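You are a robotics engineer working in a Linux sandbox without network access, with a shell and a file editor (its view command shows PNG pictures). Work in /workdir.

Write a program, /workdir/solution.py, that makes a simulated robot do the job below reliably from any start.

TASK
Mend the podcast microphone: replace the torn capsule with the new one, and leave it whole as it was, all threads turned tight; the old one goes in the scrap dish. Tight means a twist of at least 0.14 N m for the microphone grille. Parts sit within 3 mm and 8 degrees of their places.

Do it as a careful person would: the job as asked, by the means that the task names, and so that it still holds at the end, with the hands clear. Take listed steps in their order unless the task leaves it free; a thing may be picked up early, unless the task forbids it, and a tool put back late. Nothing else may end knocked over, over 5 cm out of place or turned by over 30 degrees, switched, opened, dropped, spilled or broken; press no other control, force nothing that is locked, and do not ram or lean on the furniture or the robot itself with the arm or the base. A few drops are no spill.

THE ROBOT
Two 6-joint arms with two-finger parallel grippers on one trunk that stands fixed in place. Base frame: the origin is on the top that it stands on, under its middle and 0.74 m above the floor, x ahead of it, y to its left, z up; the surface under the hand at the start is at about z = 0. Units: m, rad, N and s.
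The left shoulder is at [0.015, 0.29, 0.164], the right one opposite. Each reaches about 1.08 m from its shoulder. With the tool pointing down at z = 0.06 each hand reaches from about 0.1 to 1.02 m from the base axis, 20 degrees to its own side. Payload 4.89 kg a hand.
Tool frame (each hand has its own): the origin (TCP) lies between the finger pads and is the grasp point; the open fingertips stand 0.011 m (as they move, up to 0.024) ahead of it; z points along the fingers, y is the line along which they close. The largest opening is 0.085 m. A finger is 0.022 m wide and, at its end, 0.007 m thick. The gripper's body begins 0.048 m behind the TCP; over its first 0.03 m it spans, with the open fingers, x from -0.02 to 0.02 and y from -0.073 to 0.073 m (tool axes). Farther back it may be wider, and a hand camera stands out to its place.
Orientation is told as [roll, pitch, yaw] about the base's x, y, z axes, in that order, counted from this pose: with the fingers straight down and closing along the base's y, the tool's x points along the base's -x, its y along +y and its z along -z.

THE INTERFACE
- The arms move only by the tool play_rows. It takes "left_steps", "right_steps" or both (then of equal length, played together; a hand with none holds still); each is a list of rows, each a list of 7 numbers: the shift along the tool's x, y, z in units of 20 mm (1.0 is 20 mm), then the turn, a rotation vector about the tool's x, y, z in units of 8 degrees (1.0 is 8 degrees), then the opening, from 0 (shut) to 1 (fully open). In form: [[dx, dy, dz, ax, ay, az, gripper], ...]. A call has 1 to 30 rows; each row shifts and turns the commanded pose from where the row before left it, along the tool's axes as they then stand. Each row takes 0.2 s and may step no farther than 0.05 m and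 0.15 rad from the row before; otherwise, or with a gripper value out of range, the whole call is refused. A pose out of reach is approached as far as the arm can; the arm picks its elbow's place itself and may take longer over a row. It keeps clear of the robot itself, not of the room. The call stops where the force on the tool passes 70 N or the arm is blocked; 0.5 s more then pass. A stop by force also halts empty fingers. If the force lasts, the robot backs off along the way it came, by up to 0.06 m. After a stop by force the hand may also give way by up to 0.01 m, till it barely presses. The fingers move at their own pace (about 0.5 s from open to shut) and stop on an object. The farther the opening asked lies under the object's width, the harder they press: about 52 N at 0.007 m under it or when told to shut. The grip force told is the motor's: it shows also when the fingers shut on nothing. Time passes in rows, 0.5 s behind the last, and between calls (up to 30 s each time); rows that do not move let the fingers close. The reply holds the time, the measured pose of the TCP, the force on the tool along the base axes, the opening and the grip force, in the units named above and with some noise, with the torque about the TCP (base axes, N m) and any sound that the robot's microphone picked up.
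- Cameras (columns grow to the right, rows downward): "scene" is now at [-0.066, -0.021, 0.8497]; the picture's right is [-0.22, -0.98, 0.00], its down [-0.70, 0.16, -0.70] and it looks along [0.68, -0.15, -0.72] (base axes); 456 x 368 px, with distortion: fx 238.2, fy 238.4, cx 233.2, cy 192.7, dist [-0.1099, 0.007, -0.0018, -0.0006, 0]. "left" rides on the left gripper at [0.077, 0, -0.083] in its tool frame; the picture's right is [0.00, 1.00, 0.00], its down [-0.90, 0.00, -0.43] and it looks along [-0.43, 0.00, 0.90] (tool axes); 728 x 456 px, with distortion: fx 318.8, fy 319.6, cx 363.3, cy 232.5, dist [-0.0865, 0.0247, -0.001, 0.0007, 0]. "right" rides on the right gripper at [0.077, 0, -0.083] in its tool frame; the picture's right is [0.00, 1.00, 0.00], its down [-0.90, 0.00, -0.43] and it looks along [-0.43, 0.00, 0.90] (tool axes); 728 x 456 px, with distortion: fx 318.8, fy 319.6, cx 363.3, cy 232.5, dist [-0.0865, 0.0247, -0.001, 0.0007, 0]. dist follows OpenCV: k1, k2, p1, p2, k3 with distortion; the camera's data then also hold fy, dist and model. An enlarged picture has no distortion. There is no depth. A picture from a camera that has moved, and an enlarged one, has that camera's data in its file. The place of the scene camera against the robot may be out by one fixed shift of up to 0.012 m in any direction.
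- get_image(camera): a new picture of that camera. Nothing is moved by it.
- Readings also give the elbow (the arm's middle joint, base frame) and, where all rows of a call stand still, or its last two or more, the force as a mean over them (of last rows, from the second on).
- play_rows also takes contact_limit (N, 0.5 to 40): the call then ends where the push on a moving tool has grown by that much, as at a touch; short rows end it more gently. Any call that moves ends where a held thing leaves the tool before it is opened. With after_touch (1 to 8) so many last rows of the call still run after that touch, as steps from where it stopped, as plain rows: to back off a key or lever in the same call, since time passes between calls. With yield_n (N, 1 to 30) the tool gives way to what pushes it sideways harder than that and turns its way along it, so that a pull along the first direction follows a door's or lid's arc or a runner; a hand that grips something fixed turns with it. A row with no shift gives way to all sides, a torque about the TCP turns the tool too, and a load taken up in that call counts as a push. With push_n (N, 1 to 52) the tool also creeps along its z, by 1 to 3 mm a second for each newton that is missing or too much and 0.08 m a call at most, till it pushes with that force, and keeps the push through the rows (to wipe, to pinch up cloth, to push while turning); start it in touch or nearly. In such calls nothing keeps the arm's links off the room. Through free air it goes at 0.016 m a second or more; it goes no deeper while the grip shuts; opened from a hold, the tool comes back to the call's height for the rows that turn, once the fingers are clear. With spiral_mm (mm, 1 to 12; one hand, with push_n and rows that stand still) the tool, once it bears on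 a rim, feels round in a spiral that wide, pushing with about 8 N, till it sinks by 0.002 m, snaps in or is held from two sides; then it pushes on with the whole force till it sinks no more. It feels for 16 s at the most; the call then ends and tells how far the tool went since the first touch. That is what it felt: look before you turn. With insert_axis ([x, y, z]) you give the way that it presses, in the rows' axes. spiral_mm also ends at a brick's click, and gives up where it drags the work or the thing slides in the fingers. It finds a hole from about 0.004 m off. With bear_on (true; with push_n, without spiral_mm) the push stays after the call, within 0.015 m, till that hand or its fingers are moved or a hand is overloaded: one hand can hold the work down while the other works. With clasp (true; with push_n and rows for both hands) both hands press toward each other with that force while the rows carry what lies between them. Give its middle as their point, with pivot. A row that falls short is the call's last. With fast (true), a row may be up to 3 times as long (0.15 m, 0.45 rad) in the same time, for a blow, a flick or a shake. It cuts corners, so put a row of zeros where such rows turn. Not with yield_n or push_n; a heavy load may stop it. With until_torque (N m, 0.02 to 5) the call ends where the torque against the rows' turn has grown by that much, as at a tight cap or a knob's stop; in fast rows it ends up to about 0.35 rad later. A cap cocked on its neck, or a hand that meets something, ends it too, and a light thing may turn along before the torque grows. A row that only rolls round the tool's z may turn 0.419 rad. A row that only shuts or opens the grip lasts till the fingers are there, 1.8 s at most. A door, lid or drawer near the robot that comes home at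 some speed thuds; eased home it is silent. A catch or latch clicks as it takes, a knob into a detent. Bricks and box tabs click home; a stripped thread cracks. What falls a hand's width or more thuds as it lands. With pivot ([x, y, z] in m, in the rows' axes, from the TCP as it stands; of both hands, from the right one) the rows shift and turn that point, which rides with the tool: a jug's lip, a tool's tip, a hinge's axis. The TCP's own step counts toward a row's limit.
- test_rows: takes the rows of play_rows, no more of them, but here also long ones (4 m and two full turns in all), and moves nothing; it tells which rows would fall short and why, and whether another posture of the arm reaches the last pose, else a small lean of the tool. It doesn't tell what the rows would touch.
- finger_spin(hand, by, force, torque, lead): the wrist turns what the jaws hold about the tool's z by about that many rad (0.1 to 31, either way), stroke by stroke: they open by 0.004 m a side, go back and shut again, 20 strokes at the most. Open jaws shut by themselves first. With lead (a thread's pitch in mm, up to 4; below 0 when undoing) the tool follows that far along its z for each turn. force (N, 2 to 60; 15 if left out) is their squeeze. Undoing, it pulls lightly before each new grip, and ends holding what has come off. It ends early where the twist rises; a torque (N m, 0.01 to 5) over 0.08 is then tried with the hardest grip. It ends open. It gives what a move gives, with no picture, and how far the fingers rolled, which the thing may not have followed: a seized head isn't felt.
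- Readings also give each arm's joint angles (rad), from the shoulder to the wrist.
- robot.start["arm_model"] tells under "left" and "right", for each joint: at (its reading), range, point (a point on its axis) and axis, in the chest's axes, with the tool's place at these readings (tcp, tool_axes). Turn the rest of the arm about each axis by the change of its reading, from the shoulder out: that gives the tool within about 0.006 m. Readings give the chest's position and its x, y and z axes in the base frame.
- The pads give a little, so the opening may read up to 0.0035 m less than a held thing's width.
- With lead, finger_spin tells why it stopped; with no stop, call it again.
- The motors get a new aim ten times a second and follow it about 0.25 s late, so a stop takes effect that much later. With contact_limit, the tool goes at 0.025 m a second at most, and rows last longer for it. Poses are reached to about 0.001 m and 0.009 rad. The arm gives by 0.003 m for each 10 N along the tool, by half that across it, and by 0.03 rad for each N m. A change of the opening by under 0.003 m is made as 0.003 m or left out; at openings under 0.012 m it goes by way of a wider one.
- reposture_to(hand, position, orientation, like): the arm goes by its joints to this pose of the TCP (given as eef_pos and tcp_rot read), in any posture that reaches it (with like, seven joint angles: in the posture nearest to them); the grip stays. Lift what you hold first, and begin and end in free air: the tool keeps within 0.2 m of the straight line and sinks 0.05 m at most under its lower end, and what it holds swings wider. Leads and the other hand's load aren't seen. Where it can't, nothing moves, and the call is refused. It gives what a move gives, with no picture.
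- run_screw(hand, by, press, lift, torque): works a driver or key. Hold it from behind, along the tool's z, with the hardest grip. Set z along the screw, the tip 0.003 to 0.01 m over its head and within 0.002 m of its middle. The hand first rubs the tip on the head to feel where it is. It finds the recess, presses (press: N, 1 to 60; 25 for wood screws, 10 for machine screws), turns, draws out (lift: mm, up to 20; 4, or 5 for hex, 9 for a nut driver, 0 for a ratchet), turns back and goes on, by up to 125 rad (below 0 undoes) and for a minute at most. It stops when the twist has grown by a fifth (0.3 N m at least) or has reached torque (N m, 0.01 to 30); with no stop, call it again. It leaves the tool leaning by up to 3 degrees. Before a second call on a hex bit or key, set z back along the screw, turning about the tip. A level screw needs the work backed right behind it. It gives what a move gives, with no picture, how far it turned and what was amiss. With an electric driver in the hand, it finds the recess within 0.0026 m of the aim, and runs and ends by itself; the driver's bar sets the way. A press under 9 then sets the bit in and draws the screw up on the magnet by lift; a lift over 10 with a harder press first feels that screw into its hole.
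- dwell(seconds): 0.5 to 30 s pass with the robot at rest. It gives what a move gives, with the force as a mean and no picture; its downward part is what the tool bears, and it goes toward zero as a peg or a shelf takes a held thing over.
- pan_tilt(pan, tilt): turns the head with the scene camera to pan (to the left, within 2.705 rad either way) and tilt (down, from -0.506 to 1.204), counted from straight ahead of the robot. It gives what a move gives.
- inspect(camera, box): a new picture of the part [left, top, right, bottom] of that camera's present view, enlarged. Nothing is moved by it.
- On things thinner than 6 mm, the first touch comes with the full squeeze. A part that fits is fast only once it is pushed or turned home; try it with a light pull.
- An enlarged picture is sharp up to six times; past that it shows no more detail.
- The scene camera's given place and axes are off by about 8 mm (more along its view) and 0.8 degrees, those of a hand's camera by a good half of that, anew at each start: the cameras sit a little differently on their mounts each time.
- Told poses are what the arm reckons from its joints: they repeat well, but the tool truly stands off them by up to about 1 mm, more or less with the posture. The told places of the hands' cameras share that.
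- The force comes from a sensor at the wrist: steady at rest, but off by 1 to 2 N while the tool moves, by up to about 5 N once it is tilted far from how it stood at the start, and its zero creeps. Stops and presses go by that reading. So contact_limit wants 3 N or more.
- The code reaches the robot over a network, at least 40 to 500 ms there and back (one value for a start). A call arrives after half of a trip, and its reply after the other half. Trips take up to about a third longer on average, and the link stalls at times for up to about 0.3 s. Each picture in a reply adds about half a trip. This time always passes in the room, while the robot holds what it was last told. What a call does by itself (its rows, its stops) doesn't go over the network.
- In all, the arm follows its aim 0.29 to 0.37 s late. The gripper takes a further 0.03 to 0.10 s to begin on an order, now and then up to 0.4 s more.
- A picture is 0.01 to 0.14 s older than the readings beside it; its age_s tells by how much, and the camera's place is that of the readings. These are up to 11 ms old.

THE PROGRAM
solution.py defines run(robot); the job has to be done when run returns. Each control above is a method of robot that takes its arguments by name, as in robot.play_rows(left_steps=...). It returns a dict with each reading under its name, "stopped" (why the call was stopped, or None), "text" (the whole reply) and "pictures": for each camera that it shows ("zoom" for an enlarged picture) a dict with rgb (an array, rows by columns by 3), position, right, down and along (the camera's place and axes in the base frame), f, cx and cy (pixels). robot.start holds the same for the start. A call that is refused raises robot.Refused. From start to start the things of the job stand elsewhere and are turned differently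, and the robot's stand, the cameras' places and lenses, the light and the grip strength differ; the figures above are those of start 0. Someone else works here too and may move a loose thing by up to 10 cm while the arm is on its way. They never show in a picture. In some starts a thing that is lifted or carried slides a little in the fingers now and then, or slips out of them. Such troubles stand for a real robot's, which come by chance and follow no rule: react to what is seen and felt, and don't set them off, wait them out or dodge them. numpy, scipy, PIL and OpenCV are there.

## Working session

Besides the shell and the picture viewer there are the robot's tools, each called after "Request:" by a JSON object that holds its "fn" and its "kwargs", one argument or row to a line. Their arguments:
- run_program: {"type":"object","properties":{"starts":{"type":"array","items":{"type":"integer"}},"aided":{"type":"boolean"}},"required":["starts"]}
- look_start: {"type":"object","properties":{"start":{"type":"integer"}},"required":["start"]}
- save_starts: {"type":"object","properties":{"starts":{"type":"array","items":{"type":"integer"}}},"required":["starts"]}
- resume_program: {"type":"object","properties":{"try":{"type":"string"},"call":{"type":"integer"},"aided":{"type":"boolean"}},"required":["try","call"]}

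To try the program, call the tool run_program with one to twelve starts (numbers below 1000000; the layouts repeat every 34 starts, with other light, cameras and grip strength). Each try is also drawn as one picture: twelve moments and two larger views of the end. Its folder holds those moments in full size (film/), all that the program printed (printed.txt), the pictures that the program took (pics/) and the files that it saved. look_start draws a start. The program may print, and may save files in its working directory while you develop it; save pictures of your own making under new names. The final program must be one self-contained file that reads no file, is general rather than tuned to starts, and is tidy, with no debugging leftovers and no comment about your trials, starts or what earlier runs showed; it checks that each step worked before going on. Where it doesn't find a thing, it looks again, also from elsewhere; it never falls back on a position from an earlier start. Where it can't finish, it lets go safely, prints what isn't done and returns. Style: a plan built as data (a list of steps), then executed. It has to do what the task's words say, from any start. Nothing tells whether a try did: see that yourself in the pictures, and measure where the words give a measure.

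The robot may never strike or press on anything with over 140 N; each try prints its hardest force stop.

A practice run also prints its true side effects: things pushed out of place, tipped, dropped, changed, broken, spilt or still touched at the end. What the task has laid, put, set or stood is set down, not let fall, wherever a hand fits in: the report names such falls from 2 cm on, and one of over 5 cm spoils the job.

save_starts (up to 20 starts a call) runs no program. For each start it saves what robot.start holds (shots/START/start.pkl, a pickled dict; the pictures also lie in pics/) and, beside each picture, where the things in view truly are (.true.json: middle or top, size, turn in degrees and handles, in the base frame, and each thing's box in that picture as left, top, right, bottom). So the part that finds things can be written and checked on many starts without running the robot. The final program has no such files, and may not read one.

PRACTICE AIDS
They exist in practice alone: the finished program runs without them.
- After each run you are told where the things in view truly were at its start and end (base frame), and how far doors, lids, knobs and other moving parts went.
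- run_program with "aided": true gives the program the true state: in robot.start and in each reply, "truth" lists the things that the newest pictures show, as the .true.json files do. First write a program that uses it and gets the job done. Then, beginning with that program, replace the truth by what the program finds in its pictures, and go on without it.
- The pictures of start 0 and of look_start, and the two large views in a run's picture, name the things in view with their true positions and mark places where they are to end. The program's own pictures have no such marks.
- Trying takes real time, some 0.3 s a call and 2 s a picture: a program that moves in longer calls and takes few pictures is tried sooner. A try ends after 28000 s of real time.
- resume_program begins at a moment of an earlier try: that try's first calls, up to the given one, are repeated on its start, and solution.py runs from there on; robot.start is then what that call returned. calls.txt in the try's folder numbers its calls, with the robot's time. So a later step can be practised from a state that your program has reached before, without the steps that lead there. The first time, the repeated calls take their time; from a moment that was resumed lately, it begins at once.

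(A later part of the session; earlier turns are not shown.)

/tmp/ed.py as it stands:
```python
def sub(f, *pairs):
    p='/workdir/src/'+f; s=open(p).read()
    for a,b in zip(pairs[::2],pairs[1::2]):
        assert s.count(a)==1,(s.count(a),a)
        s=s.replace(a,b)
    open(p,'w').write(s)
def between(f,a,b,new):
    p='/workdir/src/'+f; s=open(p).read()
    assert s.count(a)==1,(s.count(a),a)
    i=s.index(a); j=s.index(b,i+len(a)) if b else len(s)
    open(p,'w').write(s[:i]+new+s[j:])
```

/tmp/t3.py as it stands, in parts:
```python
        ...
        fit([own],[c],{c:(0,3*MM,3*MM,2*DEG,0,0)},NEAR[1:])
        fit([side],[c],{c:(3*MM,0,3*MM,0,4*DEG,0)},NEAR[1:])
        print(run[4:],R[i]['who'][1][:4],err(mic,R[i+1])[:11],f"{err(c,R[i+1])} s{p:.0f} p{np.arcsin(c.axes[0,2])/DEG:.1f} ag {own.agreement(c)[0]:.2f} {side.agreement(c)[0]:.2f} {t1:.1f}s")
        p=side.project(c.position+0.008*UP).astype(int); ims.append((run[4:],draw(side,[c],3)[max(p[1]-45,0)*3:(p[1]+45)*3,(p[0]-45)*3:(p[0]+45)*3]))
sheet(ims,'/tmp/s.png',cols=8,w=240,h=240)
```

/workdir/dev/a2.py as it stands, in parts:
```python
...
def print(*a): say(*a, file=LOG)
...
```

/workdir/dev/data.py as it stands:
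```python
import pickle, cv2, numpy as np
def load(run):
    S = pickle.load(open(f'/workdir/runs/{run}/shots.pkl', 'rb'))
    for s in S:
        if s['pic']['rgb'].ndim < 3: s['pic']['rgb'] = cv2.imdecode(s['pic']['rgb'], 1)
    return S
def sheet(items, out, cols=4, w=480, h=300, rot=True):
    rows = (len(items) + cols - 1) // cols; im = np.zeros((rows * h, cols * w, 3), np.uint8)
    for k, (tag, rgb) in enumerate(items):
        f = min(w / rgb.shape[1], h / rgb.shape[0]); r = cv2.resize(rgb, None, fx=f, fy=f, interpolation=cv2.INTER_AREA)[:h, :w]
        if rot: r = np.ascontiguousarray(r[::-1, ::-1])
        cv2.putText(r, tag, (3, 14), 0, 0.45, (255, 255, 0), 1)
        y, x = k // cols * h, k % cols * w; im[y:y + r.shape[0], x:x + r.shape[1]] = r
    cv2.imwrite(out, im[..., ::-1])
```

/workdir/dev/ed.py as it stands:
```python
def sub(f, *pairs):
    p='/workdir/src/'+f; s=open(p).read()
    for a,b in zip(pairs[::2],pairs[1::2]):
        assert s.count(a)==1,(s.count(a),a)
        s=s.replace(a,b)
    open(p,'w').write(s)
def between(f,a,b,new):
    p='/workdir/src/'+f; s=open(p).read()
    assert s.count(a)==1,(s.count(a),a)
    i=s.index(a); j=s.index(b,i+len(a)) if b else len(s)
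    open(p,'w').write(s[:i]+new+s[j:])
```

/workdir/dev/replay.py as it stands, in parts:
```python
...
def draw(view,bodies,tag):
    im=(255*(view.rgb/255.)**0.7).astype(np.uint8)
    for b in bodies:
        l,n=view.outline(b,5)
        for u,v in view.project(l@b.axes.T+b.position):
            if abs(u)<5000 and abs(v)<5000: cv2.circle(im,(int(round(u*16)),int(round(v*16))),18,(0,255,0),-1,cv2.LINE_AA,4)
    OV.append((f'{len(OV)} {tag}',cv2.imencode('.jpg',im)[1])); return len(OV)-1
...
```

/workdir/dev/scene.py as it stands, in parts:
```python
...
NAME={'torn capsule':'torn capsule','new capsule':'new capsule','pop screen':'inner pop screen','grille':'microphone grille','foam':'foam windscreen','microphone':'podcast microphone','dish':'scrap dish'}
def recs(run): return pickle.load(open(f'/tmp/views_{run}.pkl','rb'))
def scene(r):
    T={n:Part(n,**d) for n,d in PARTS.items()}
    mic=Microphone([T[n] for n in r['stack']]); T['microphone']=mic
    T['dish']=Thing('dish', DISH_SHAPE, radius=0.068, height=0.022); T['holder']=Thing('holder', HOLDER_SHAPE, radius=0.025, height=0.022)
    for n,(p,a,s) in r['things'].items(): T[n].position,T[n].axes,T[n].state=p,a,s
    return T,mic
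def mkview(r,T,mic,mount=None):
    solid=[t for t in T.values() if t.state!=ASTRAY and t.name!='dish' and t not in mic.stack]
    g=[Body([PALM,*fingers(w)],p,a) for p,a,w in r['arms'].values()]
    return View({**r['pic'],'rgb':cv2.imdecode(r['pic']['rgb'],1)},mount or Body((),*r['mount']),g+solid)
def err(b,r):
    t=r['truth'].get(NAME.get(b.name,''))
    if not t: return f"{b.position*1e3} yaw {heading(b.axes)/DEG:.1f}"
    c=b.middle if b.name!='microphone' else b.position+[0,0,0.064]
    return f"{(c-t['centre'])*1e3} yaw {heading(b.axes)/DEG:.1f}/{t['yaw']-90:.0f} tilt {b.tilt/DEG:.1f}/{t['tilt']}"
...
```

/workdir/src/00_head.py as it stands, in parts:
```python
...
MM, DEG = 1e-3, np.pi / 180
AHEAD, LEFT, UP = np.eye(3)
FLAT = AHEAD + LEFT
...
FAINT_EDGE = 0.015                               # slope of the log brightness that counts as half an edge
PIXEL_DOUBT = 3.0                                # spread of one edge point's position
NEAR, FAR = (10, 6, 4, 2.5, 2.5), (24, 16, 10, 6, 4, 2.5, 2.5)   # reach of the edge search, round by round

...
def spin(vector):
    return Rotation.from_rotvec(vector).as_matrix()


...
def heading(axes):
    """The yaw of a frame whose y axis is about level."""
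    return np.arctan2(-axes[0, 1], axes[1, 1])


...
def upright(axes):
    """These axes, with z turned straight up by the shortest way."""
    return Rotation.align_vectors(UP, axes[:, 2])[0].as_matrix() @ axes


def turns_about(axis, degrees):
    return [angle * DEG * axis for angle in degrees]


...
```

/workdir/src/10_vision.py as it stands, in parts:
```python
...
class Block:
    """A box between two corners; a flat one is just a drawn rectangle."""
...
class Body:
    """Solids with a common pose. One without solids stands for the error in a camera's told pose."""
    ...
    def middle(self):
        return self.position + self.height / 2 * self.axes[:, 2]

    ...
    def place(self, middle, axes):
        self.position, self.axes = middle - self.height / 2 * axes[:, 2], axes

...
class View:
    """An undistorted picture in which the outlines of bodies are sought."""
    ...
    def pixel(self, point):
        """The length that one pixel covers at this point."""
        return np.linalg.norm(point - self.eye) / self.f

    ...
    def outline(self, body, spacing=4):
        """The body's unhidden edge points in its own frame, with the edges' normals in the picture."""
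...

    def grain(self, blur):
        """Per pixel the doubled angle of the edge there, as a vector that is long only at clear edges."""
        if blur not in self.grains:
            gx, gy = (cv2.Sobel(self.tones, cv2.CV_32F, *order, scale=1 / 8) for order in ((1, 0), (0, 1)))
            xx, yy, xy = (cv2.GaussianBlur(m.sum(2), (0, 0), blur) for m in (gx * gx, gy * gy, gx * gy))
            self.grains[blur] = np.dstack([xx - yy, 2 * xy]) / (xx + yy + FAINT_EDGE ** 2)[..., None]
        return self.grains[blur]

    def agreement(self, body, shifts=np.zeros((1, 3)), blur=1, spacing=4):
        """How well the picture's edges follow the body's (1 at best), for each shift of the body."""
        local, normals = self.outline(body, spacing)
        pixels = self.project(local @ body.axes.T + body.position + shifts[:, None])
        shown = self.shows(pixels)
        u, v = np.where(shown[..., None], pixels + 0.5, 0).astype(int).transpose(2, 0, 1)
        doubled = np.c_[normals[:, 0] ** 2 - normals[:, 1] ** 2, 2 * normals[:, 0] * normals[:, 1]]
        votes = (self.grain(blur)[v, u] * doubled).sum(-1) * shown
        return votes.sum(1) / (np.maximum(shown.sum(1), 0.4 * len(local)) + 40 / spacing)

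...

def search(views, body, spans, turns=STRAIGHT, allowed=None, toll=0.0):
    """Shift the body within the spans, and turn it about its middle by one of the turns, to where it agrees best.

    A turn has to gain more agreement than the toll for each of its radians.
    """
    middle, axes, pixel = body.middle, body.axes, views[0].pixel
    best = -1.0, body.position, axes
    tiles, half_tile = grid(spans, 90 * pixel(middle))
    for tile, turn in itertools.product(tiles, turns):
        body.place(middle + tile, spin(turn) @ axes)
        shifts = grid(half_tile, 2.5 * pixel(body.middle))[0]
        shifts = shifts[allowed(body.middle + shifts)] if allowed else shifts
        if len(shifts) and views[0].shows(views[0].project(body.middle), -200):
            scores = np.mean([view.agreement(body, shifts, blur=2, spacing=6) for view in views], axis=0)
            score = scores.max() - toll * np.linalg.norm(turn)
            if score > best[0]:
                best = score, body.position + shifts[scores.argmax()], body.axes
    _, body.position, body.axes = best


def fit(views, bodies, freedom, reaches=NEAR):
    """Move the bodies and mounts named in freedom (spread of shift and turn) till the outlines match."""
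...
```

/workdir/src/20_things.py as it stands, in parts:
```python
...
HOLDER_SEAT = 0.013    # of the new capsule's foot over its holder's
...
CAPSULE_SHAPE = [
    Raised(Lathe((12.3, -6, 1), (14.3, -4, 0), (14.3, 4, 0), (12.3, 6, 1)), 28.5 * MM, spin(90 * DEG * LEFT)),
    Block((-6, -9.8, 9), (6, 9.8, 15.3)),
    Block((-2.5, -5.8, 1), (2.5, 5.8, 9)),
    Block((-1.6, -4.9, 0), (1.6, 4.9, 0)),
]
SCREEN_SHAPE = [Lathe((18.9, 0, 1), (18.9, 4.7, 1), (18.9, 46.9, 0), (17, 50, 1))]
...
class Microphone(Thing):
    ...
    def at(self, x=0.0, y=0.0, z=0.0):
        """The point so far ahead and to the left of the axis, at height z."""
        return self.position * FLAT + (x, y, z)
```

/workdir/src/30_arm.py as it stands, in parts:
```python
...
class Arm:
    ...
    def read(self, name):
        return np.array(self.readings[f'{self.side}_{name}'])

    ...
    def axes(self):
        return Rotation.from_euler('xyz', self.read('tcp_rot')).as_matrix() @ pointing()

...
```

View /tmp/s.png

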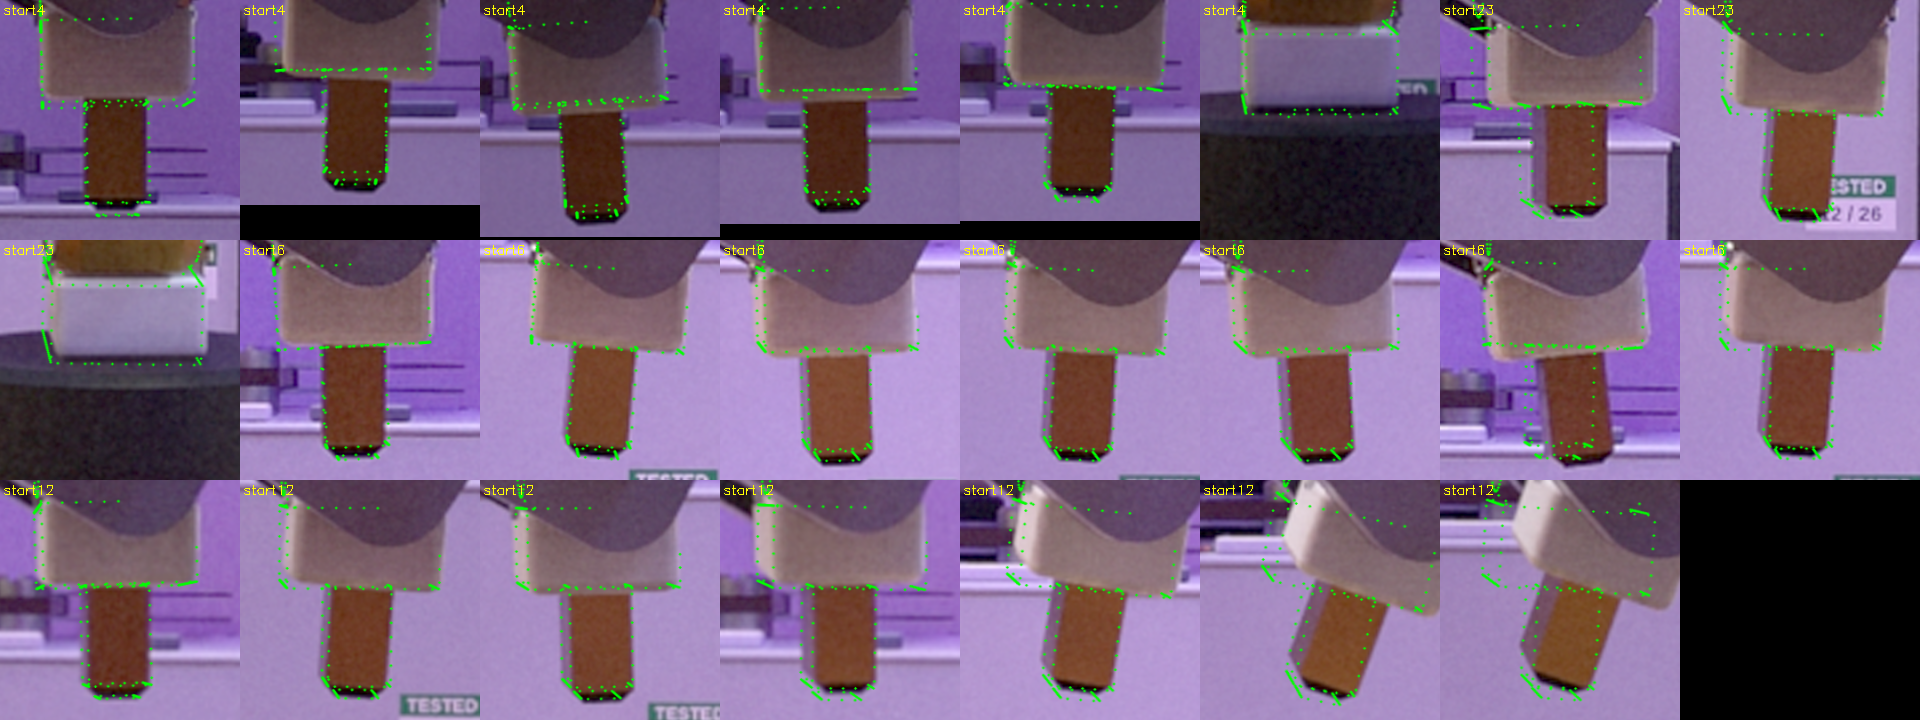

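```bash
cd /workdir; python3 - <<'E'
s=open('/tmp/t3.py').read()
s=s.replace("        fit([side],[c],{c:(3*MM,0,3*MM,0,4*DEG,0)},NEAR[1:])\n","""        tip=Body(c.solids[2:],c.position,c.axes,height=0.009)
        search([side],tip,(0.002,0,0.0015),turns_about(LEFT,range(-8,9,4)),toll=0.3)
        fit([side],[tip],{tip:(3*MM,0,3*MM,0,20*DEG,0)},(4,2.5,2.5))
        c.position,c.axes=tip.position,tip.axes
""").replace("draw(side,[c],3)","draw(side,[tip],3)").replace("side.agreement(c)","side.agreement(tip)")
open('/tmp/t3.py','w').write(s)
E
python3 /tmp/t3.py
```

```text
start4 line [ 0.3 -0.8  [ 2.5 -0.7 -0.5] yaw 1.0/1 tilt 6.2/0 s0 p6.2 ag 0.60 0.48 2.6s
start4 line [ 0.5 -1.0  [ 6.0 -0.1  1.7] yaw 0.1/0 tilt 11.0/3 s0 p11.0 ag 0.12 0.34 2.6s
start4 line [ 0.4 -0.9  [ 0.6 -0.2  2.0] yaw 0.0/0 tilt 3.3/4 s0 p3.2 ag 0.66 0.33 2.6s
start4 line [ 0.4 -0.8  [ 0.9 -0.5  0.8] yaw 1.0/1 tilt 1.6/3 s0 p1.5 ag 0.68 0.51 2.7s
start4 line [ 0.2 -0.7  [ 1.1 -0.6 -0.6] yaw 2.0/2 tilt 1.9/3 s0 p1.8 ag 0.63 0.36 2.7s
start4 off_ [-0.2 -0.8  [ 0.8 -0.7  0.2] yaw 2.0/2 tilt 0.5/0 s0 p0.0 ag 0.52 0.22 2.2s
start23 line [1.4 0.1 0. [ 3.4  1.2 -0.9] yaw 5.0/5 tilt 4.5/2 s4 p4.4 ag 0.51 0.14 2.7s
start23 line [ 1.9 -0.0  [ 2.7  1.4 -0.0] yaw 3.0/3 tilt 1.4/5 s0 p1.4 ag 0.62 0.46 2.5s
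start23 off_ [1.0 0.3 0. [-0.0  0.2 -2.6] yaw 3.0/3 tilt 0.9/0 s0 p0.0 ag 0.24 0.00 2.2s
start6 line [0.0 0.2 0. [-0.3  0.2  0.5] yaw 2.0/2 tilt 1.2/0 s0 p1.1 ag 0.67 0.43 2.4s
start6 line [0.3 0.2 0. [-0.5 -0.0  1.2] yaw 2.0/2 tilt 4.2/5 s0 p-4.2 ag 0.65 0.37 2.5s
start6 line [0.1 0.3 0. [-0.6  0.7 -0.1] yaw 4.0/4 tilt 1.6/3 s0 p1.6 ag 0.68 0.45 2.2s
start6 line [0.1 0.3 0. [ 0.3  0.4 -0.6] yaw 4.0/4 tilt 1.6/3 s0 p-1.6 ag 0.60 0.41 2.5s
start6 line [0.4 0.2 0. [ 1.5  0.8 -0.2] yaw 5.0/5 tilt 5.2/4 s0 p5.2 ag 0.68 0.50 2.4s
start6 line [-0.2  0.2  [ 0.0 -0.1 -0.3] yaw 4.0/4 tilt 3.4/6 s0 p3.3 ag 0.72 0.42 2.2s
start6 line [-0.0  0.1  [ 0.7  0.6 -0.5] yaw 4.0/4 tilt 4.0/5 s0 p-4.0 ag 0.68 0.48 2.4s
start12 line [0.8 0.7 0. [ 2.7 -0.2 -0.5] yaw 4.0/4 tilt 2.4/0 s0 p2.4 ag 0.70 0.44 2.3s
start12 line [1.2 0.6 0. [1.9 0.9 0.3] yaw 4.0/4 tilt 1.5/4 s0 p-1.3 ag 0.70 0.45 2.5s
start12 line [1.0 0.6 0. [ 2.1 -0.2  0.0] yaw 5.0/5 tilt 2.6/2 s4 p2.4 ag 0.69 0.51 2.3s
start12 line [0.8 0.6 0. [ 1.3 -0.1 -0.0] yaw 6.0/6 tilt 2.0/4 s0 p0.5 ag 0.58 0.50 2.5s
start12 line [0.9 0.6 0. [ 0.0 -0.1 -0.2] yaw 5.7/6 tilt 12.0/10 s-4 p-11.9 ag 0.53 0.48 2.8s
start12 line [1.2 0.7 0. [ 1.3 -0.1 -0.9] yaw 5.5/6 tilt 19.7/20 s-12 p-19.7 ag 0.41 0.55 3.0s
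start12 line [1.7 0.8 0. [ 5.1 -0.1  0.0] yaw 6.8/7 tilt 11.3/20 s-4 p-11.3 ag 0.48 0.22 3.0s
```

View /tmp/s.png

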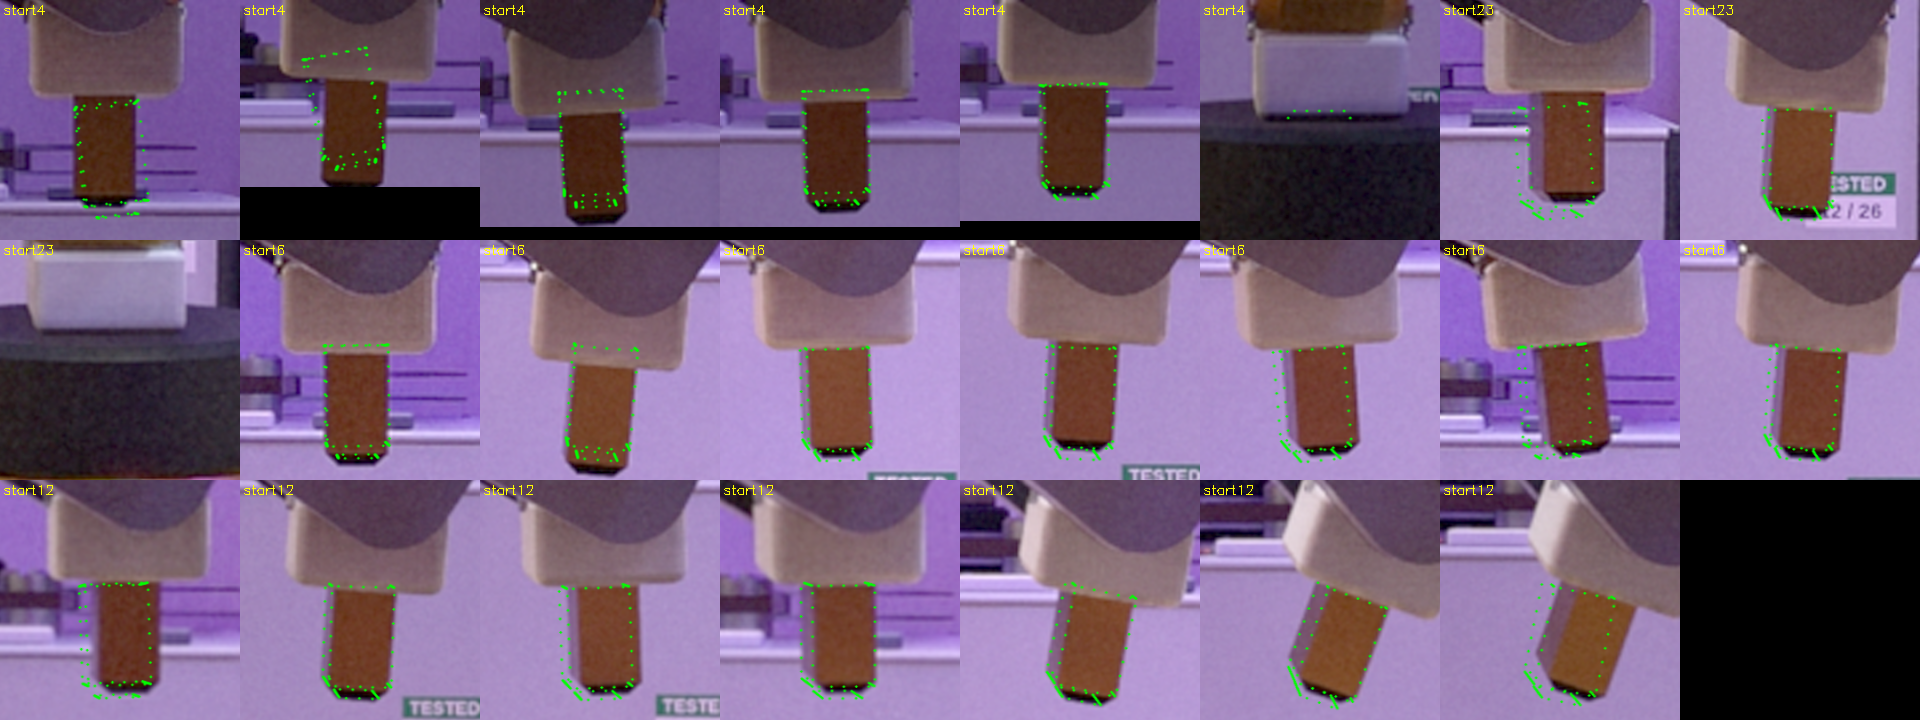

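```bash
cd /workdir; cat > /tmp/e2.py <<'E'
exec(open('/workdir/dev/ed.py').read())
sub('00_head.py','''NEAR, FAR =''','''
# A way to compare outlines: blur of the picture, slope of half an edge, pixels between points and between trials
Focus = namedtuple('Focus', 'blur slope spacing step')
ROUGH, EVEN, SHARP = Focus(2, FAINT_EDGE, 6, 2.5), Focus(1, FAINT_EDGE, 4, 2), Focus(0.5, 0.12, 3, 1)
NEAR, FAR =''')
sub('10_vision.py','def grain(self, blur):','def grain(self, focus):','if blur not in self.grains:','if focus not in self.grains:','(0, 0), blur) for','(0, 0), focus.blur) for',
'''self.grains[blur] = np.dstack([xx - yy, 2 * xy]) / (xx + yy + FAINT_EDGE ** 2)[..., None]
        return self.grains[blur]''','''self.grains[focus] = np.dstack([xx - yy, 2 * xy]) / (xx + yy + focus.slope ** 2)[..., None]
        return self.grains[focus]''','blur=1, spacing=4):','focus=EVEN):','self.outline(body, spacing)','self.outline(body, focus.spacing)','self.grain(blur)','self.grain(focus)','40 / spacing','40 / focus.spacing',
'allowed=None, toll=0.0','focus=ROUGH, allowed=None, toll=0.0','2.5 * pixel(body.middle)','focus.step * pixel(body.middle)','blur=2, spacing=6','focus')
E
python3 /tmp/e2.py; python3 - <<'E'
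s=open('/tmp/t3.py').read()
a=s.index("        tip=Body"); b=s.index("        print(run")
s=s[:a]+"""        t0=time.time(); search([side],c,(0.004,0,0.001),turns_about(LEFT,range(-10,11,2)),SHARP,toll=0.1); t1=time.time()-t0
"""+s[b:].replace("draw(side,[tip],3)","draw(side,[c],3)").replace("side.agreement(tip)","side.agreement(c,focus=SHARP)")
open('/tmp/t3.py','w').write(s)
E
python3 /tmp/t3.py
```

```text
start4 line [ 0.3 -0.8  [ 0.9 -0.7 -0.1] yaw 1.0/1 tilt 0.3/0 s0 p0.0 ag 0.56 0.35 0.3s
start4 line [ 0.5 -1.0  [ 0.6 -0.1 -0.2] yaw -0.0/0 tilt 4.0/3 s0 p-4.0 ag 0.52 0.38 0.4s
start4 line [ 0.4 -0.9  [ 0.1 -0.2  0.8] yaw 0.0/0 tilt 2.2/4 s0 p2.0 ag 0.64 0.28 0.3s
start4 line [ 0.4 -0.8  [-0.1 -0.5  0.7] yaw 1.0/1 tilt 2.0/3 s0 p-2.0 ag 0.59 0.23 0.3s
start4 line [ 0.2 -0.7  [-0.5 -0.6 -0.6] yaw 2.0/2 tilt 4.0/3 s0 p-4.0 ag 0.53 0.43 0.4s
start4 off_ [-0.2 -0.8  [ 0.1 -0.7 -0.1] yaw 2.0/2 tilt 0.5/0 s0 p0.0 ag 0.60 0.47 0.4s
start23 line [1.4 0.1 0. [2.3 1.2 0.2] yaw 5.0/5 tilt 4.1/2 s4 p4.0 ag 0.58 0.35 0.3s
start23 line [ 1.9 -0.0  [2.3 1.4 0.1] yaw 3.0/3 tilt 0.2/5 s0 p0.0 ag 0.63 0.33 0.3s
start23 off_ [1.0 0.3 0. [ 1.3  0.2 -0.6] yaw 3.0/3 tilt 2.2/0 s0 p-2.0 ag 0.66 0.34 0.3s
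start6 line [0.0 0.2 0. [-0.7  0.2  0.0] yaw 2.0/2 tilt 0.6/0 s0 p0.0 ag 0.71 0.37 0.3s
start6 line [0.3 0.2 0. [-0.5 -0.0  0.1] yaw 2.0/2 tilt 4.0/5 s0 p-4.0 ag 0.69 0.31 0.3s
start6 line [0.1 0.3 0. [-1.9  0.7  0.3] yaw 4.0/4 tilt 2.0/3 s0 p-2.0 ag 0.59 0.37 0.3s
start6 line [0.1 0.3 0. [-1.2  0.4  0.2] yaw 4.0/4 tilt 6.0/3 s0 p-6.0 ag 0.64 0.37 0.4s
start6 line [0.4 0.2 0. [-0.8  0.8  0.5] yaw 5.0/5 tilt 0.7/4 s0 p0.0 ag 0.58 0.36 0.3s
start6 line [-0.2  0.2  [-0.5 -0.1 -0.3] yaw 4.0/4 tilt 6.0/6 s0 p6.0 ag 0.68 0.41 0.3s
start6 line [-0.0  0.1  [-1.1  0.6 -0.4] yaw 3.9/4 tilt 8.0/5 s0 p-8.0 ag 0.60 0.38 0.4s
start12 line [0.8 0.7 0. [ 0.9 -0.2 -0.2] yaw 4.0/4 tilt 2.1/0 s0 p-2.0 ag 0.65 0.36 0.4s
start12 line [1.2 0.6 0. [0.6 0.9 0.2] yaw 4.1/4 tilt 6.1/4 s0 p-6.0 ag 0.65 0.37 0.4s
start12 line [1.0 0.6 0. [ 0.8 -0.2  0.6] yaw 5.1/5 tilt 1.1/2 s4 p0.0 ag 0.68 0.35 0.4s
start12 line [0.8 0.6 0. [-0.0 -0.1  0.2] yaw 5.9/6 tilt 4.4/4 s0 p-4.0 ag 0.42 0.37 0.4s
start12 line [0.9 0.6 0. [ 0.0 -0.1 -0.1] yaw 5.7/6 tilt 12.1/10 s-4 p-12.0 ag 0.58 0.36 0.4s
start12 line [1.2 0.7 0. [ 0.4 -0.1 -0.4] yaw 5.4/6 tilt 22.0/20 s-12 p-22.0 ag 0.53 0.38 0.4s
start12 line [1.7 0.8 0. [ 7.4 -0.1  1.1] yaw 7.0/7 tilt 2.1/20 s-4 p-2.0 ag 0.29 0.18 0.4s
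```

View /tmp/s.png

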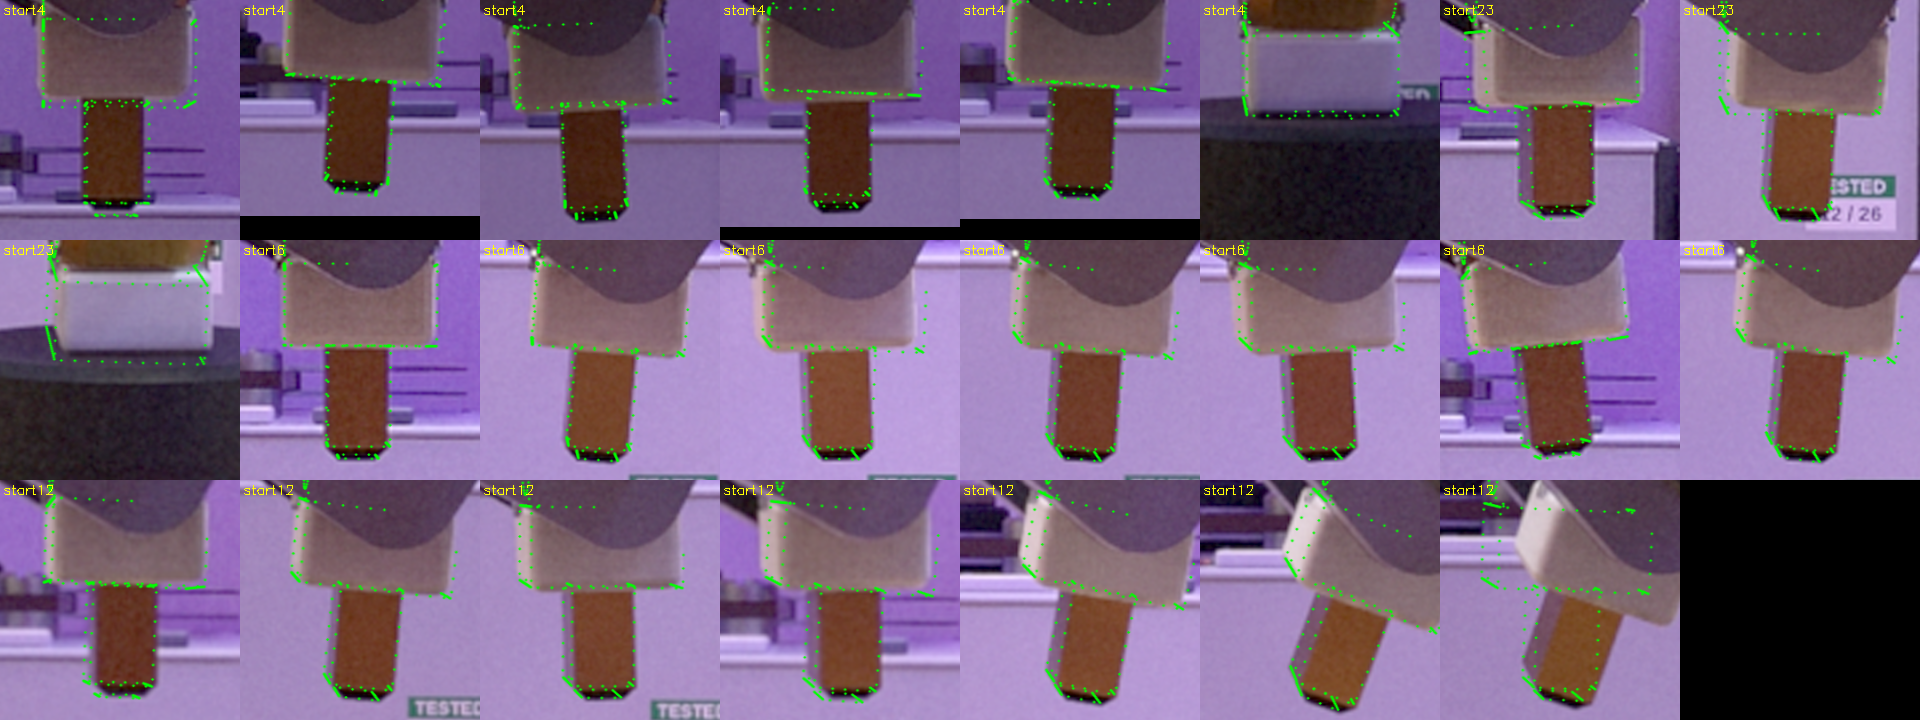

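```bash
cd /workdir; cat > /tmp/t4.py <<'E'
exec(open('/workdir/dev/scene.py').read())
def shrink(v,k):
    if k>=1: return v
    return View(dict(rgb=cv2.resize(v.rgb,None,fx=k,fy=k,interpolation=cv2.INTER_AREA),position=v.origin,right=v.axes[0],down=v.axes[1],along=v.axes[2],f=v.f*k,cx=(v.middle[0]+.5)*k-.5,cy=(v.middle[1]+.5)*k-.5),v.mount,v.screens)
S=[]
for run in ('022_start4','022_start23','022_start6','022_start12'):
    R=recs(run); ids=[i for i,r in enumerate(R) if r['who'][:2]==['measure','line_up'] and 'plug_in' in r['who'] and r['side']=='right'][:4]
    for i in ids:
        T,mic=scene(R[i]); own,side=mkview(R[i],T,mic),mkview(R[i+1],T,mic); c=T['new capsule']
        own,side=(shrink(v,v.pixel(c.middle)/0.00022) for v in (own,side))
        t=R[i+1]['truth']['new capsule']
        c.place(np.array(t['centre']),spin((t['yaw']-90)*DEG*UP))
        fit([own],[mic],{mic:(5*MM,5*MM,0,0,0,0)}); fit([side],[mic],{side.mount:DRIFTING})
        S.append((side,c,c.position,c.axes,t['tilt']))
def test(pw,bw,bz,pz,tw):
    sc=[];te=[]
    for side,c,p,a,tt in S:
        c.position,c.axes=p,a
        c.solids=[CAPSULE_SHAPE[0],Block((-bw,-9.8,bz),(bw,9.8,15.3)),Block((-pw,-5.8,pz),(pw,5.8,bz))]+([Block((-tw,-4.9,0),(tw,4.9,0))] if tw else [])
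        search([side],c,(0.003,0,0.0015),turns_about(LEFT,range(-6,7,2)),SHARP); sc.append(side.agreement(c,focus=SHARP)[0]); te.append(c.tilt/DEG-tt)
    print(pw,bw,bz,pz,tw,f'{np.mean(sc):.3f} min {np.min(sc):.2f} tilt rms {np.sqrt(np.mean(np.square(te))):.1f}')
base=[2.5,6,9,1,1.6]; test(*base)
for k,vs in enumerate([(2.2,2.35),(5.6,5.8),(8.7,9.3),(0.3,0.7),(0,)]):
    for v in vs: b=list(base); b[k]=v; test(*b)
E
python3 /tmp/t4.py
```

```text
2.5 6 9 1 1.6 0.365 min 0.25 tilt rms 2.0
2.2 6 9 1 1.6 0.394 min 0.31 tilt rms 1.9
2.35 6 9 1 1.6 0.384 min 0.32 tilt rms 1.7
2.5 5.6 9 1 1.6 0.389 min 0.33 tilt rms 1.8
2.5 5.8 9 1 1.6 0.386 min 0.34 tilt rms 1.7
2.5 6 8.7 1 1.6 0.379 min 0.32 tilt rms 2.3
2.5 6 9.3 1 1.6 0.358 min 0.22 tilt rms 2.0
2.5 6 9 0.3 1.6 0.362 min 0.24 tilt rms 2.2
2.5 6 9 0.7 1.6 0.366 min 0.24 tilt rms 1.6
2.5 6 9 1 0 0.395 min 0.33 tilt rms 2.0
```

```bash
cd /workdir; cat > /tmp/e3.py <<'E'
exec(open('/workdir/dev/ed.py').read())
sub('20_things.py','''    Block((-6, -9.8, 9), (6, 9.8, 15.3)),
    Block((-2.5, -5.8, 1), (2.5, 5.8, 9)),
    Block((-1.6, -4.9, 0), (1.6, 4.9, 0)),
''','''    Block((-5.7, -9.7, 8.8), (5.7, 9.7, 15.3)),
    Block((-2.3, -5.7, 0.6), (2.3, 5.7, 8.8)),
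''')
E
python3 /tmp/e3.py; cat > /tmp/t5.py <<'E'
exec(open('/workdir/dev/scene.py').read())
def shrink(v,k):
    if k>=1: return v
    return View(dict(rgb=cv2.resize(v.rgb,None,fx=k,fy=k,interpolation=cv2.INTER_AREA),position=v.origin,right=v.axes[0],down=v.axes[1],along=v.axes[2],f=v.f*k,cx=(v.middle[0]+.5)*k-.5,cy=(v.middle[1]+.5)*k-.5),v.mount,v.screens)
PART={'pull_off':'foam','unscrew':'grille','lift_off':'pop screen','plug_in':'new capsule','put_on':'pop screen','screw_on':'grille','slide_on':'foam'}
ims=[]
for run in sys.argv[1:]:
    R=recs(run); ids=[i for i,r in enumerate(R) if r['who'][:1]==['measure'] and r['side']=='right' and r['who'][-1] in PART]
    seen={}
    for i in ids:
        key=tuple(R[i]['who']); seen[key]=seen.get(key,0)+1
        if seen[key]>2: continue
        T,mic=scene(R[i]); own,side=mkview(R[i],T,mic),mkview(R[i+1],T,mic); c=T[PART[key[-1]]]
        own,side=(shrink(v,v.pixel(c.middle)/0.00022) for v in (own,side))
        t=R[i+1]['truth'].get(NAME[c.name]); t0=time.time(); c.axes=upright(c.axes)
        if c.keyed: c.place(np.array(t['centre'])+[0.002,0.0005,0.003],spin((t['yaw']-90)*DEG*UP))
        slack={'lift_clear':0.02,'line_up':0.01,'off_seat':0.015}[key[1]]
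        fit([own],[mic],{mic:(5*MM,5*MM,0,0,0,0)}); fit([side],[mic],{side.mount:DRIFTING})
        search([own,side],c,(0.006,0.002,slack))
        fit([own],[c],{c:(0,3*MM,3*MM,0,0,0)},NEAR[1:]); a=own.agreement(c)[0]
        search([side],c,(0.008,0,0.002),turns_about(LEFT,range(-24,25,3)),SHARP,toll=0.4)
        print(run[9:],key[1][:4],c.name[:5],err(mic,R[i+1])[:10],f"{err(c,R[i+1])} ag {a:.2f} {own.agreement(c)[0]:.2f} {side.agreement(c)[0]:.2f} sh {side.agreement(c,focus=SHARP)[0]:.2f} mic {own.agreement(mic)[0]:.2f} {side.agreement(mic)[0]:.2f} {time.time()-t0:.0f}s")
E
python3 /tmp/t5.py 022_start4 022_start23 | sed -E 's/yaw [^ ]+ //' > /tmp/a.txt & python3 /tmp/t5.py 022_start6 022_start12 | sed -E 's/yaw [^ ]+ //' > /tmp/b.txt; wait; cat /tmp/a.txt /tmp/b.txt | sort -k3,3 -k2,2
```

```text
12 lift foam [0.4 1.1 0 [-7.1 -0.3  0.4] tilt 0.0/0 ag 0.34 0.42 0.43 sh 0.35 mic 0.88 0.32 1s
23 lift foam [0.9 0.6 0 [-7.4  1.5 -0.5] tilt 0.0/0 ag 0.23 0.38 0.46 sh 0.37 mic 0.88 0.28 1s
4 lift foam [-0.2 -0.8 [-8.7 -1.1  0.9] tilt 0.0/0 ag 0.38 0.41 0.46 sh 0.36 mic 0.86 0.48 1s
6 lift foam [-0.4  0.1 [-8.3 -1.4  0.2] tilt 0.0/1 ag 0.20 0.42 0.40 sh 0.33 mic 0.88 0.33 1s
23 line foam [0.3 0.0 0 [-0.5  1.0  0.4] tilt 0.0/1 ag 0.58 0.32 0.85 sh 0.65 mic 0.89 0.22 2s
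23 line foam [0.4 0.1 0 [0.4 1.2 0.3] tilt 0.0/2 ag 0.62 0.53 0.88 sh 0.69 mic 0.89 0.20 2s
4 line foam [-0.5 -0.2 [-0.4  0.5 -0.8] tilt 0.0/2 ag 0.56 0.44 0.86 sh 0.67 mic 0.86 0.21 2s
4 line foam [-0.5 -0.4 [-0.8  0.5 -0.4] tilt 0.0/0 ag 0.62 0.51 0.88 sh 0.62 mic 0.87 0.31 2s
23 off_ foam [0.4 0.1 0 [-0.1  0.8 -0.0] tilt 0.0/0 ag 0.89 0.88 0.89 sh 0.77 mic 0.90 0.40 1s
4 off_ foam [-0.6 -0.3 [ 0.0 -0.1  0.2] tilt 0.0/0 ag 0.88 0.87 0.89 sh 0.70 mic 0.92 0.43 1s
12 lift grill [0.2 0.0 0 [0.7 0.4 0.2] tilt 0.0/1 ag 0.63 0.51 0.69 sh 0.38 mic 0.91 0.32 3s
23 lift grill [-0.6  1.1 [-0.8  1.3  0.3] tilt 0.0/0 ag 0.80 0.60 0.63 sh 0.46 mic 0.89 0.25 2s
4 lift grill [-0.4  0.1 [ 0.0 -0.2 -0.5] tilt 0.0/0 ag 0.83 0.60 0.67 sh 0.43 mic 0.90 0.49 3s
6 lift grill [-0.8  0.1 [-0.5  0.4 -0.5] tilt 0.0/0 ag 0.83 0.78 0.65 sh 0.38 mic 0.90 0.32 2s
23 line grill [0.5 0.1 0 [0.7 0.1 0.1] tilt 0.0/0 ag 0.84 0.67 0.64 sh 0.45 mic 0.91 0.25 2s
23 line grill [0.9 0.2 0 [ 1.2  0.3 -0.4] tilt 0.0/0 ag 0.84 0.77 0.57 sh 0.43 mic 0.91 0.20 3s
4 line grill [-0.2 -0.8 [ 0.2 -0.2  0.0] tilt 0.0/0 ag 0.83 0.75 0.70 sh 0.41 mic 0.90 0.50 2s
4 line grill [-0.4 -0.8 [ 0.7  0.2 -0.0] tilt 0.0/0 ag 0.84 0.77 0.68 sh 0.47 mic 0.90 0.32 3s
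23 off_ grill [0.6 0.2 0 [0.5 0.0 0.0] tilt 0.0/0 ag 0.86 0.86 0.58 sh 0.41 mic 0.94 0.39 1s
4 off_ grill [-0.5 -0.2 [-0.5 -0.1  0.1] tilt 0.0/0 ag 0.81 0.82 0.62 sh 0.42 mic 0.92 0.44 1s
12 line new c [0.8 0.7 0 [1.3 0.1 0.0] tilt 0.0/0 ag 0.67 0.66 0.47 sh 0.40 mic 0.88 0.75 2s
12 line new c [1.2 0.6 0 [1.3 0.9 0.5] tilt 3.0/4 ag 0.67 0.69 0.46 sh 0.40 mic 0.87 0.74 2s
23 line new c [ 1.9 -0.0 [2.3 1.4 0.3] tilt 0.0/5 ag 0.62 0.62 0.46 sh 0.36 mic 0.81 0.70 2s
23 line new c [1.4 0.1 0 [1.2 1.0 0.5] tilt 0.0/2 ag 0.63 0.56 0.46 sh 0.41 mic 0.88 0.73 2s
4 line new c [ 0.3 -0.8 [ 1.4 -0.5  0.5] tilt 0.0/0 ag 0.69 0.69 0.48 sh 0.40 mic 0.87 0.74 2s
4 line new c [ 0.5 -1.0 [ 1.1 -0.2  0.1] tilt 3.0/3 ag 0.66 0.63 0.66 sh 0.59 mic 0.88 0.74 2s
6 line new c [0.0 0.2 0 [-0.5  0.2  0.1] tilt 0.0/0 ag 0.71 0.71 0.50 sh 0.45 mic 0.87 0.76 2s
6 line new c [0.3 0.2 0 [-0.2  0.1  1.2] tilt 3.0/5 ag 0.67 0.66 0.45 sh 0.40 mic 0.85 0.74 2s
23 off_ new c [1.0 0.3 0 [ 0.8  0.3 -0.4] tilt 0.0/0 ag 0.61 0.59 0.49 sh 0.37 mic 0.92 0.74 2s
4 off_ new c [-0.2 -0.8 [-0.2 -0.8  0.1] tilt 0.0/0 ag 0.62 0.59 0.51 sh 0.42 mic 0.92 0.76 2s
6 off_ new c [-0.7  0.3 [-0.7  0.4  0.0] tilt 0.0/0 ag 0.61 0.60 0.50 sh 0.41 mic 0.93 0.75 2s
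12 lift pop s [0.6 0.1 0 [1.7 0.2 0.7] tilt 0.0/0 ag 0.84 0.83 0.87 sh 0.73 mic 0.83 0.26 3s
23 lift pop s [0.1 0.6 0 [ 1.2  0.8 -0.2] tilt 0.0/0 ag 0.74 0.76 0.86 sh 0.76 mic 0.83 0.26 2s
4 lift pop s [-0.1 -0.1 [ 0.5 -0.1 -0.1] tilt 0.0/0 ag 0.78 0.73 0.86 sh 0.76 mic 0.80 0.44 2s
6 lift pop s [-0.2  0.2 [-0.6  0.0 -0.2] tilt 0.0/0 ag 0.84 0.84 0.88 sh 0.77 mic 0.82 0.31 2s
23 line pop s [ 0.6 -0.1 [ 0.6 -0.2  0.7] tilt 0.0/0 ag 0.78 0.77 0.86 sh 0.76 mic 0.85 0.26 2s
23 line pop s [ 0.9 -0.1 [ 1.0 -0.3  0.3] tilt 0.0/0 ag 0.84 0.85 0.83 sh 0.72 mic 0.82 0.22 2s
4 line pop s [-0.0 -0.7 [ 0.5 -0.5  0.5] tilt 0.0/0 ag 0.82 0.82 0.84 sh 0.75 mic 0.83 0.30 3s
4 line pop s [-0.5 -0.5 [ 0.1 -0.6 -0.3] tilt 0.0/0 ag 0.82 0.78 0.86 sh 0.75 mic 0.84 0.49 2s
23 off_ pop s [0.8 0.1 0 [ 0.1 -0.1  0.2] tilt 0.0/0 ag 0.84 0.83 0.84 sh 0.70 mic 0.94 0.61 1s
4 off_ pop s [-0.3 -0.6 [ 0.2 -0.5  0.1] tilt 0.0/0 ag 0.83 0.83 0.84 sh 0.74 mic 0.93 0.62 2s
```

```bash
cd /workdir; cat > /tmp/t6.py <<'E'
exec(open('/workdir/dev/scene.py').read())
ims=[]
for run in ('022_start4','022_start23','022_start6','022_start12'):
    R=recs(run)
    for r in R:
        if r['who']==['pick_up'] and r['things']['new capsule'][2]=='down' and r['things']['torn capsule'][2]=='scrapped':
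            out=[]
            for y0 in (-6,0,6):
                T,mic=scene(r); v=mkview(r,T,mic); h,c=T['holder'],T['new capsule']; h.axes=spin(y0*DEG*UP)
                search([v],c,0.012*FLAT); h.position=c.position-HOLDER_SEAT*UP
                search([v],h,0.002*FLAT,turns_about(UP,range(-10,11)),SHARP); y1=heading(h.axes)/DEG
                fit([v],[h],{h:(2*MM,2*MM,0,0,0,0.5)},NEAR[2:])
                out.append(f'{y1:.1f} {heading(h.axes)/DEG:.1f} ag {v.agreement(h)[0]:.2f}')
            c.axes=h.axes; fit([v],[c],{c:(5*MM,5*MM,0,0,0,0)}); print(run,out,err(c,r),(h.position-c.position)*1e3,f'{v.agreement(c)[0]:.2f}'); ims.append((run,draw(v,[h,c])))
        if r['who'][:1]==['sight_mic'] and len(r['stack'])<=1 and r['pic']['f']>0 and 'torn capsule' in r['stack'][:1]+['torn capsule'][len(r['stack']):]:
            T,mic=scene(r); v=mkview(r,T,mic)
            if v.pixel(mic.at(z=0.15))>0.00025: continue
            v.screens.remove(mic); out=[]
            for y0 in (-21,0,13):
                key=Body(mic.solids[1:],mic.position,spin(y0*DEG*UP),height=2*mic.height)
                search([v],key,0.001*FLAT,turns_about(UP,range(-60,61,4)),SHARP); y1=heading(key.axes)/DEG
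                fit([v],[key],{key:(MM,MM,0,0,0,0.5)},NEAR[2:]); out.append(f'{y1:.0f} {heading(key.axes)/DEG:.1f}')
            if len(ims)<99 and (run,r['who'][-1],r['truth']['podcast microphone']['yaw']) not in globals().setdefault('sn',set()):
                sn.add((run,r['who'][-1],r['truth']['podcast microphone']['yaw'])); print('   ',r['who'][-1],out,r['truth']['podcast microphone']['yaw']-90,f'{v.agreement(key)[0]:.2f}')
sheet(ims[:4],'/tmp/s.png',cols=2,w=728,h=456)
E
python3 /tmp/t6.py
```

```text
    unplug ['3 2.0', '4 2.7', '5 3.8'] 1.0 0.51
022_start4 ['-0.0 -0.4 ag 0.81', '-0.0 -0.4 ag 0.81', '0.0 -0.4 ag 0.81'] [ 1.4 -0.5 -0.5] yaw -0.4/0 tilt 0.0/0 [ -1.8   0.1 -13.0] 0.71
    plug_in ['3 2.1', '4 2.1', '1 2.1'] 2.0 0.79
    unplug ['3 1.3', '4 2.1', '5 3.4'] 0.0 0.59
    unplug ['3 1.2', '4 1.5', '1 0.7'] 1.0 0.56
022_start23 ['-0.0 0.2 ag 0.83', '-0.0 0.2 ag 0.83', '0.0 0.2 ag 0.83'] [ 2.3  0.9 -0.5] yaw 0.2/0 tilt 0.0/0 [ -2.3  -0.4 -13.0] 0.69
    plug_in ['-1 0.7', '-0 0.7', '1 0.7'] 1.0 0.80
    unplug ['3 0.5', '-0 0.1', '1 0.1'] 0.0 0.56
    unplug ['3 1.3', '4 1.3', '5 2.1'] 1.0 0.53
022_start6 ['-0.0 0.1 ag 0.83', '-0.0 0.1 ag 0.83', '0.0 0.1 ag 0.83'] [-0.4  0.3 -0.5] yaw 0.1/0 tilt 0.0/0 [ -1.3  -0.0 -13.0] 0.66
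    plug_in ['3 1.1', '-0 1.1', '1 1.1'] 1.0 0.79
022_start6 ['-13.0 -13.3 ag 0.05', '7.0 7.4 ag 0.03', '7.0 7.4 ag 0.03'] [  11.5  190.6 -106.5] yaw 7.4/3 tilt 0.0/0 [ -2.0  -0.8 -13.0] 0.13
022_start6 ['-15.0 -15.1 ag 0.11', '7.0 6.9 ag 0.03', '7.0 6.9 ag 0.03'] [  11.6  191.1 -106.5] yaw 6.9/3 tilt 0.0/0 [ -2.0  -2.1 -13.0] 0.14
022_start6 ['4.0 3.7 ag 0.07', '7.0 7.0 ag 0.07', '7.0 7.0 ag 0.07'] [  11.7  190.6 -106.5] yaw 7.0/3 tilt 0.0/0 [ -2.5  -0.7 -13.0] 0.13
022_start6 ['-16.0 -15.8 ag 0.12', '-0.0 0.1 ag 0.89', '0.0 0.1 ag 0.89'] [  30.5  201.9 -106.5] yaw 0.1/3 tilt 0.0/0 [ -0.8  -1.9 -13.0] 0.14
022_start6 ['4.0 3.5 ag 0.08', '5.0 4.4 ag 0.06', '5.0 4.4 ag 0.06'] [  11.8  190.9 -106.5] yaw 4.4/3 tilt 0.0/0 [ -2.8  -2.1 -13.0] 0.14
    unplug ['3 1.3', '4 3.4', '1 0.3'] 1.0 0.55
022_start12 ['-0.0 -0.3 ag 0.84', '-0.0 -0.3 ag 0.84', '0.0 -0.3 ag 0.84'] [ 1.4  0.5 -0.5] yaw -0.3/0 tilt 0.0/0 [ -1.7  -0.0 -13.0] 0.69
    plug_in ['3 1.3', '-0 1.3', '1 1.3'] 1.0 0.79
```

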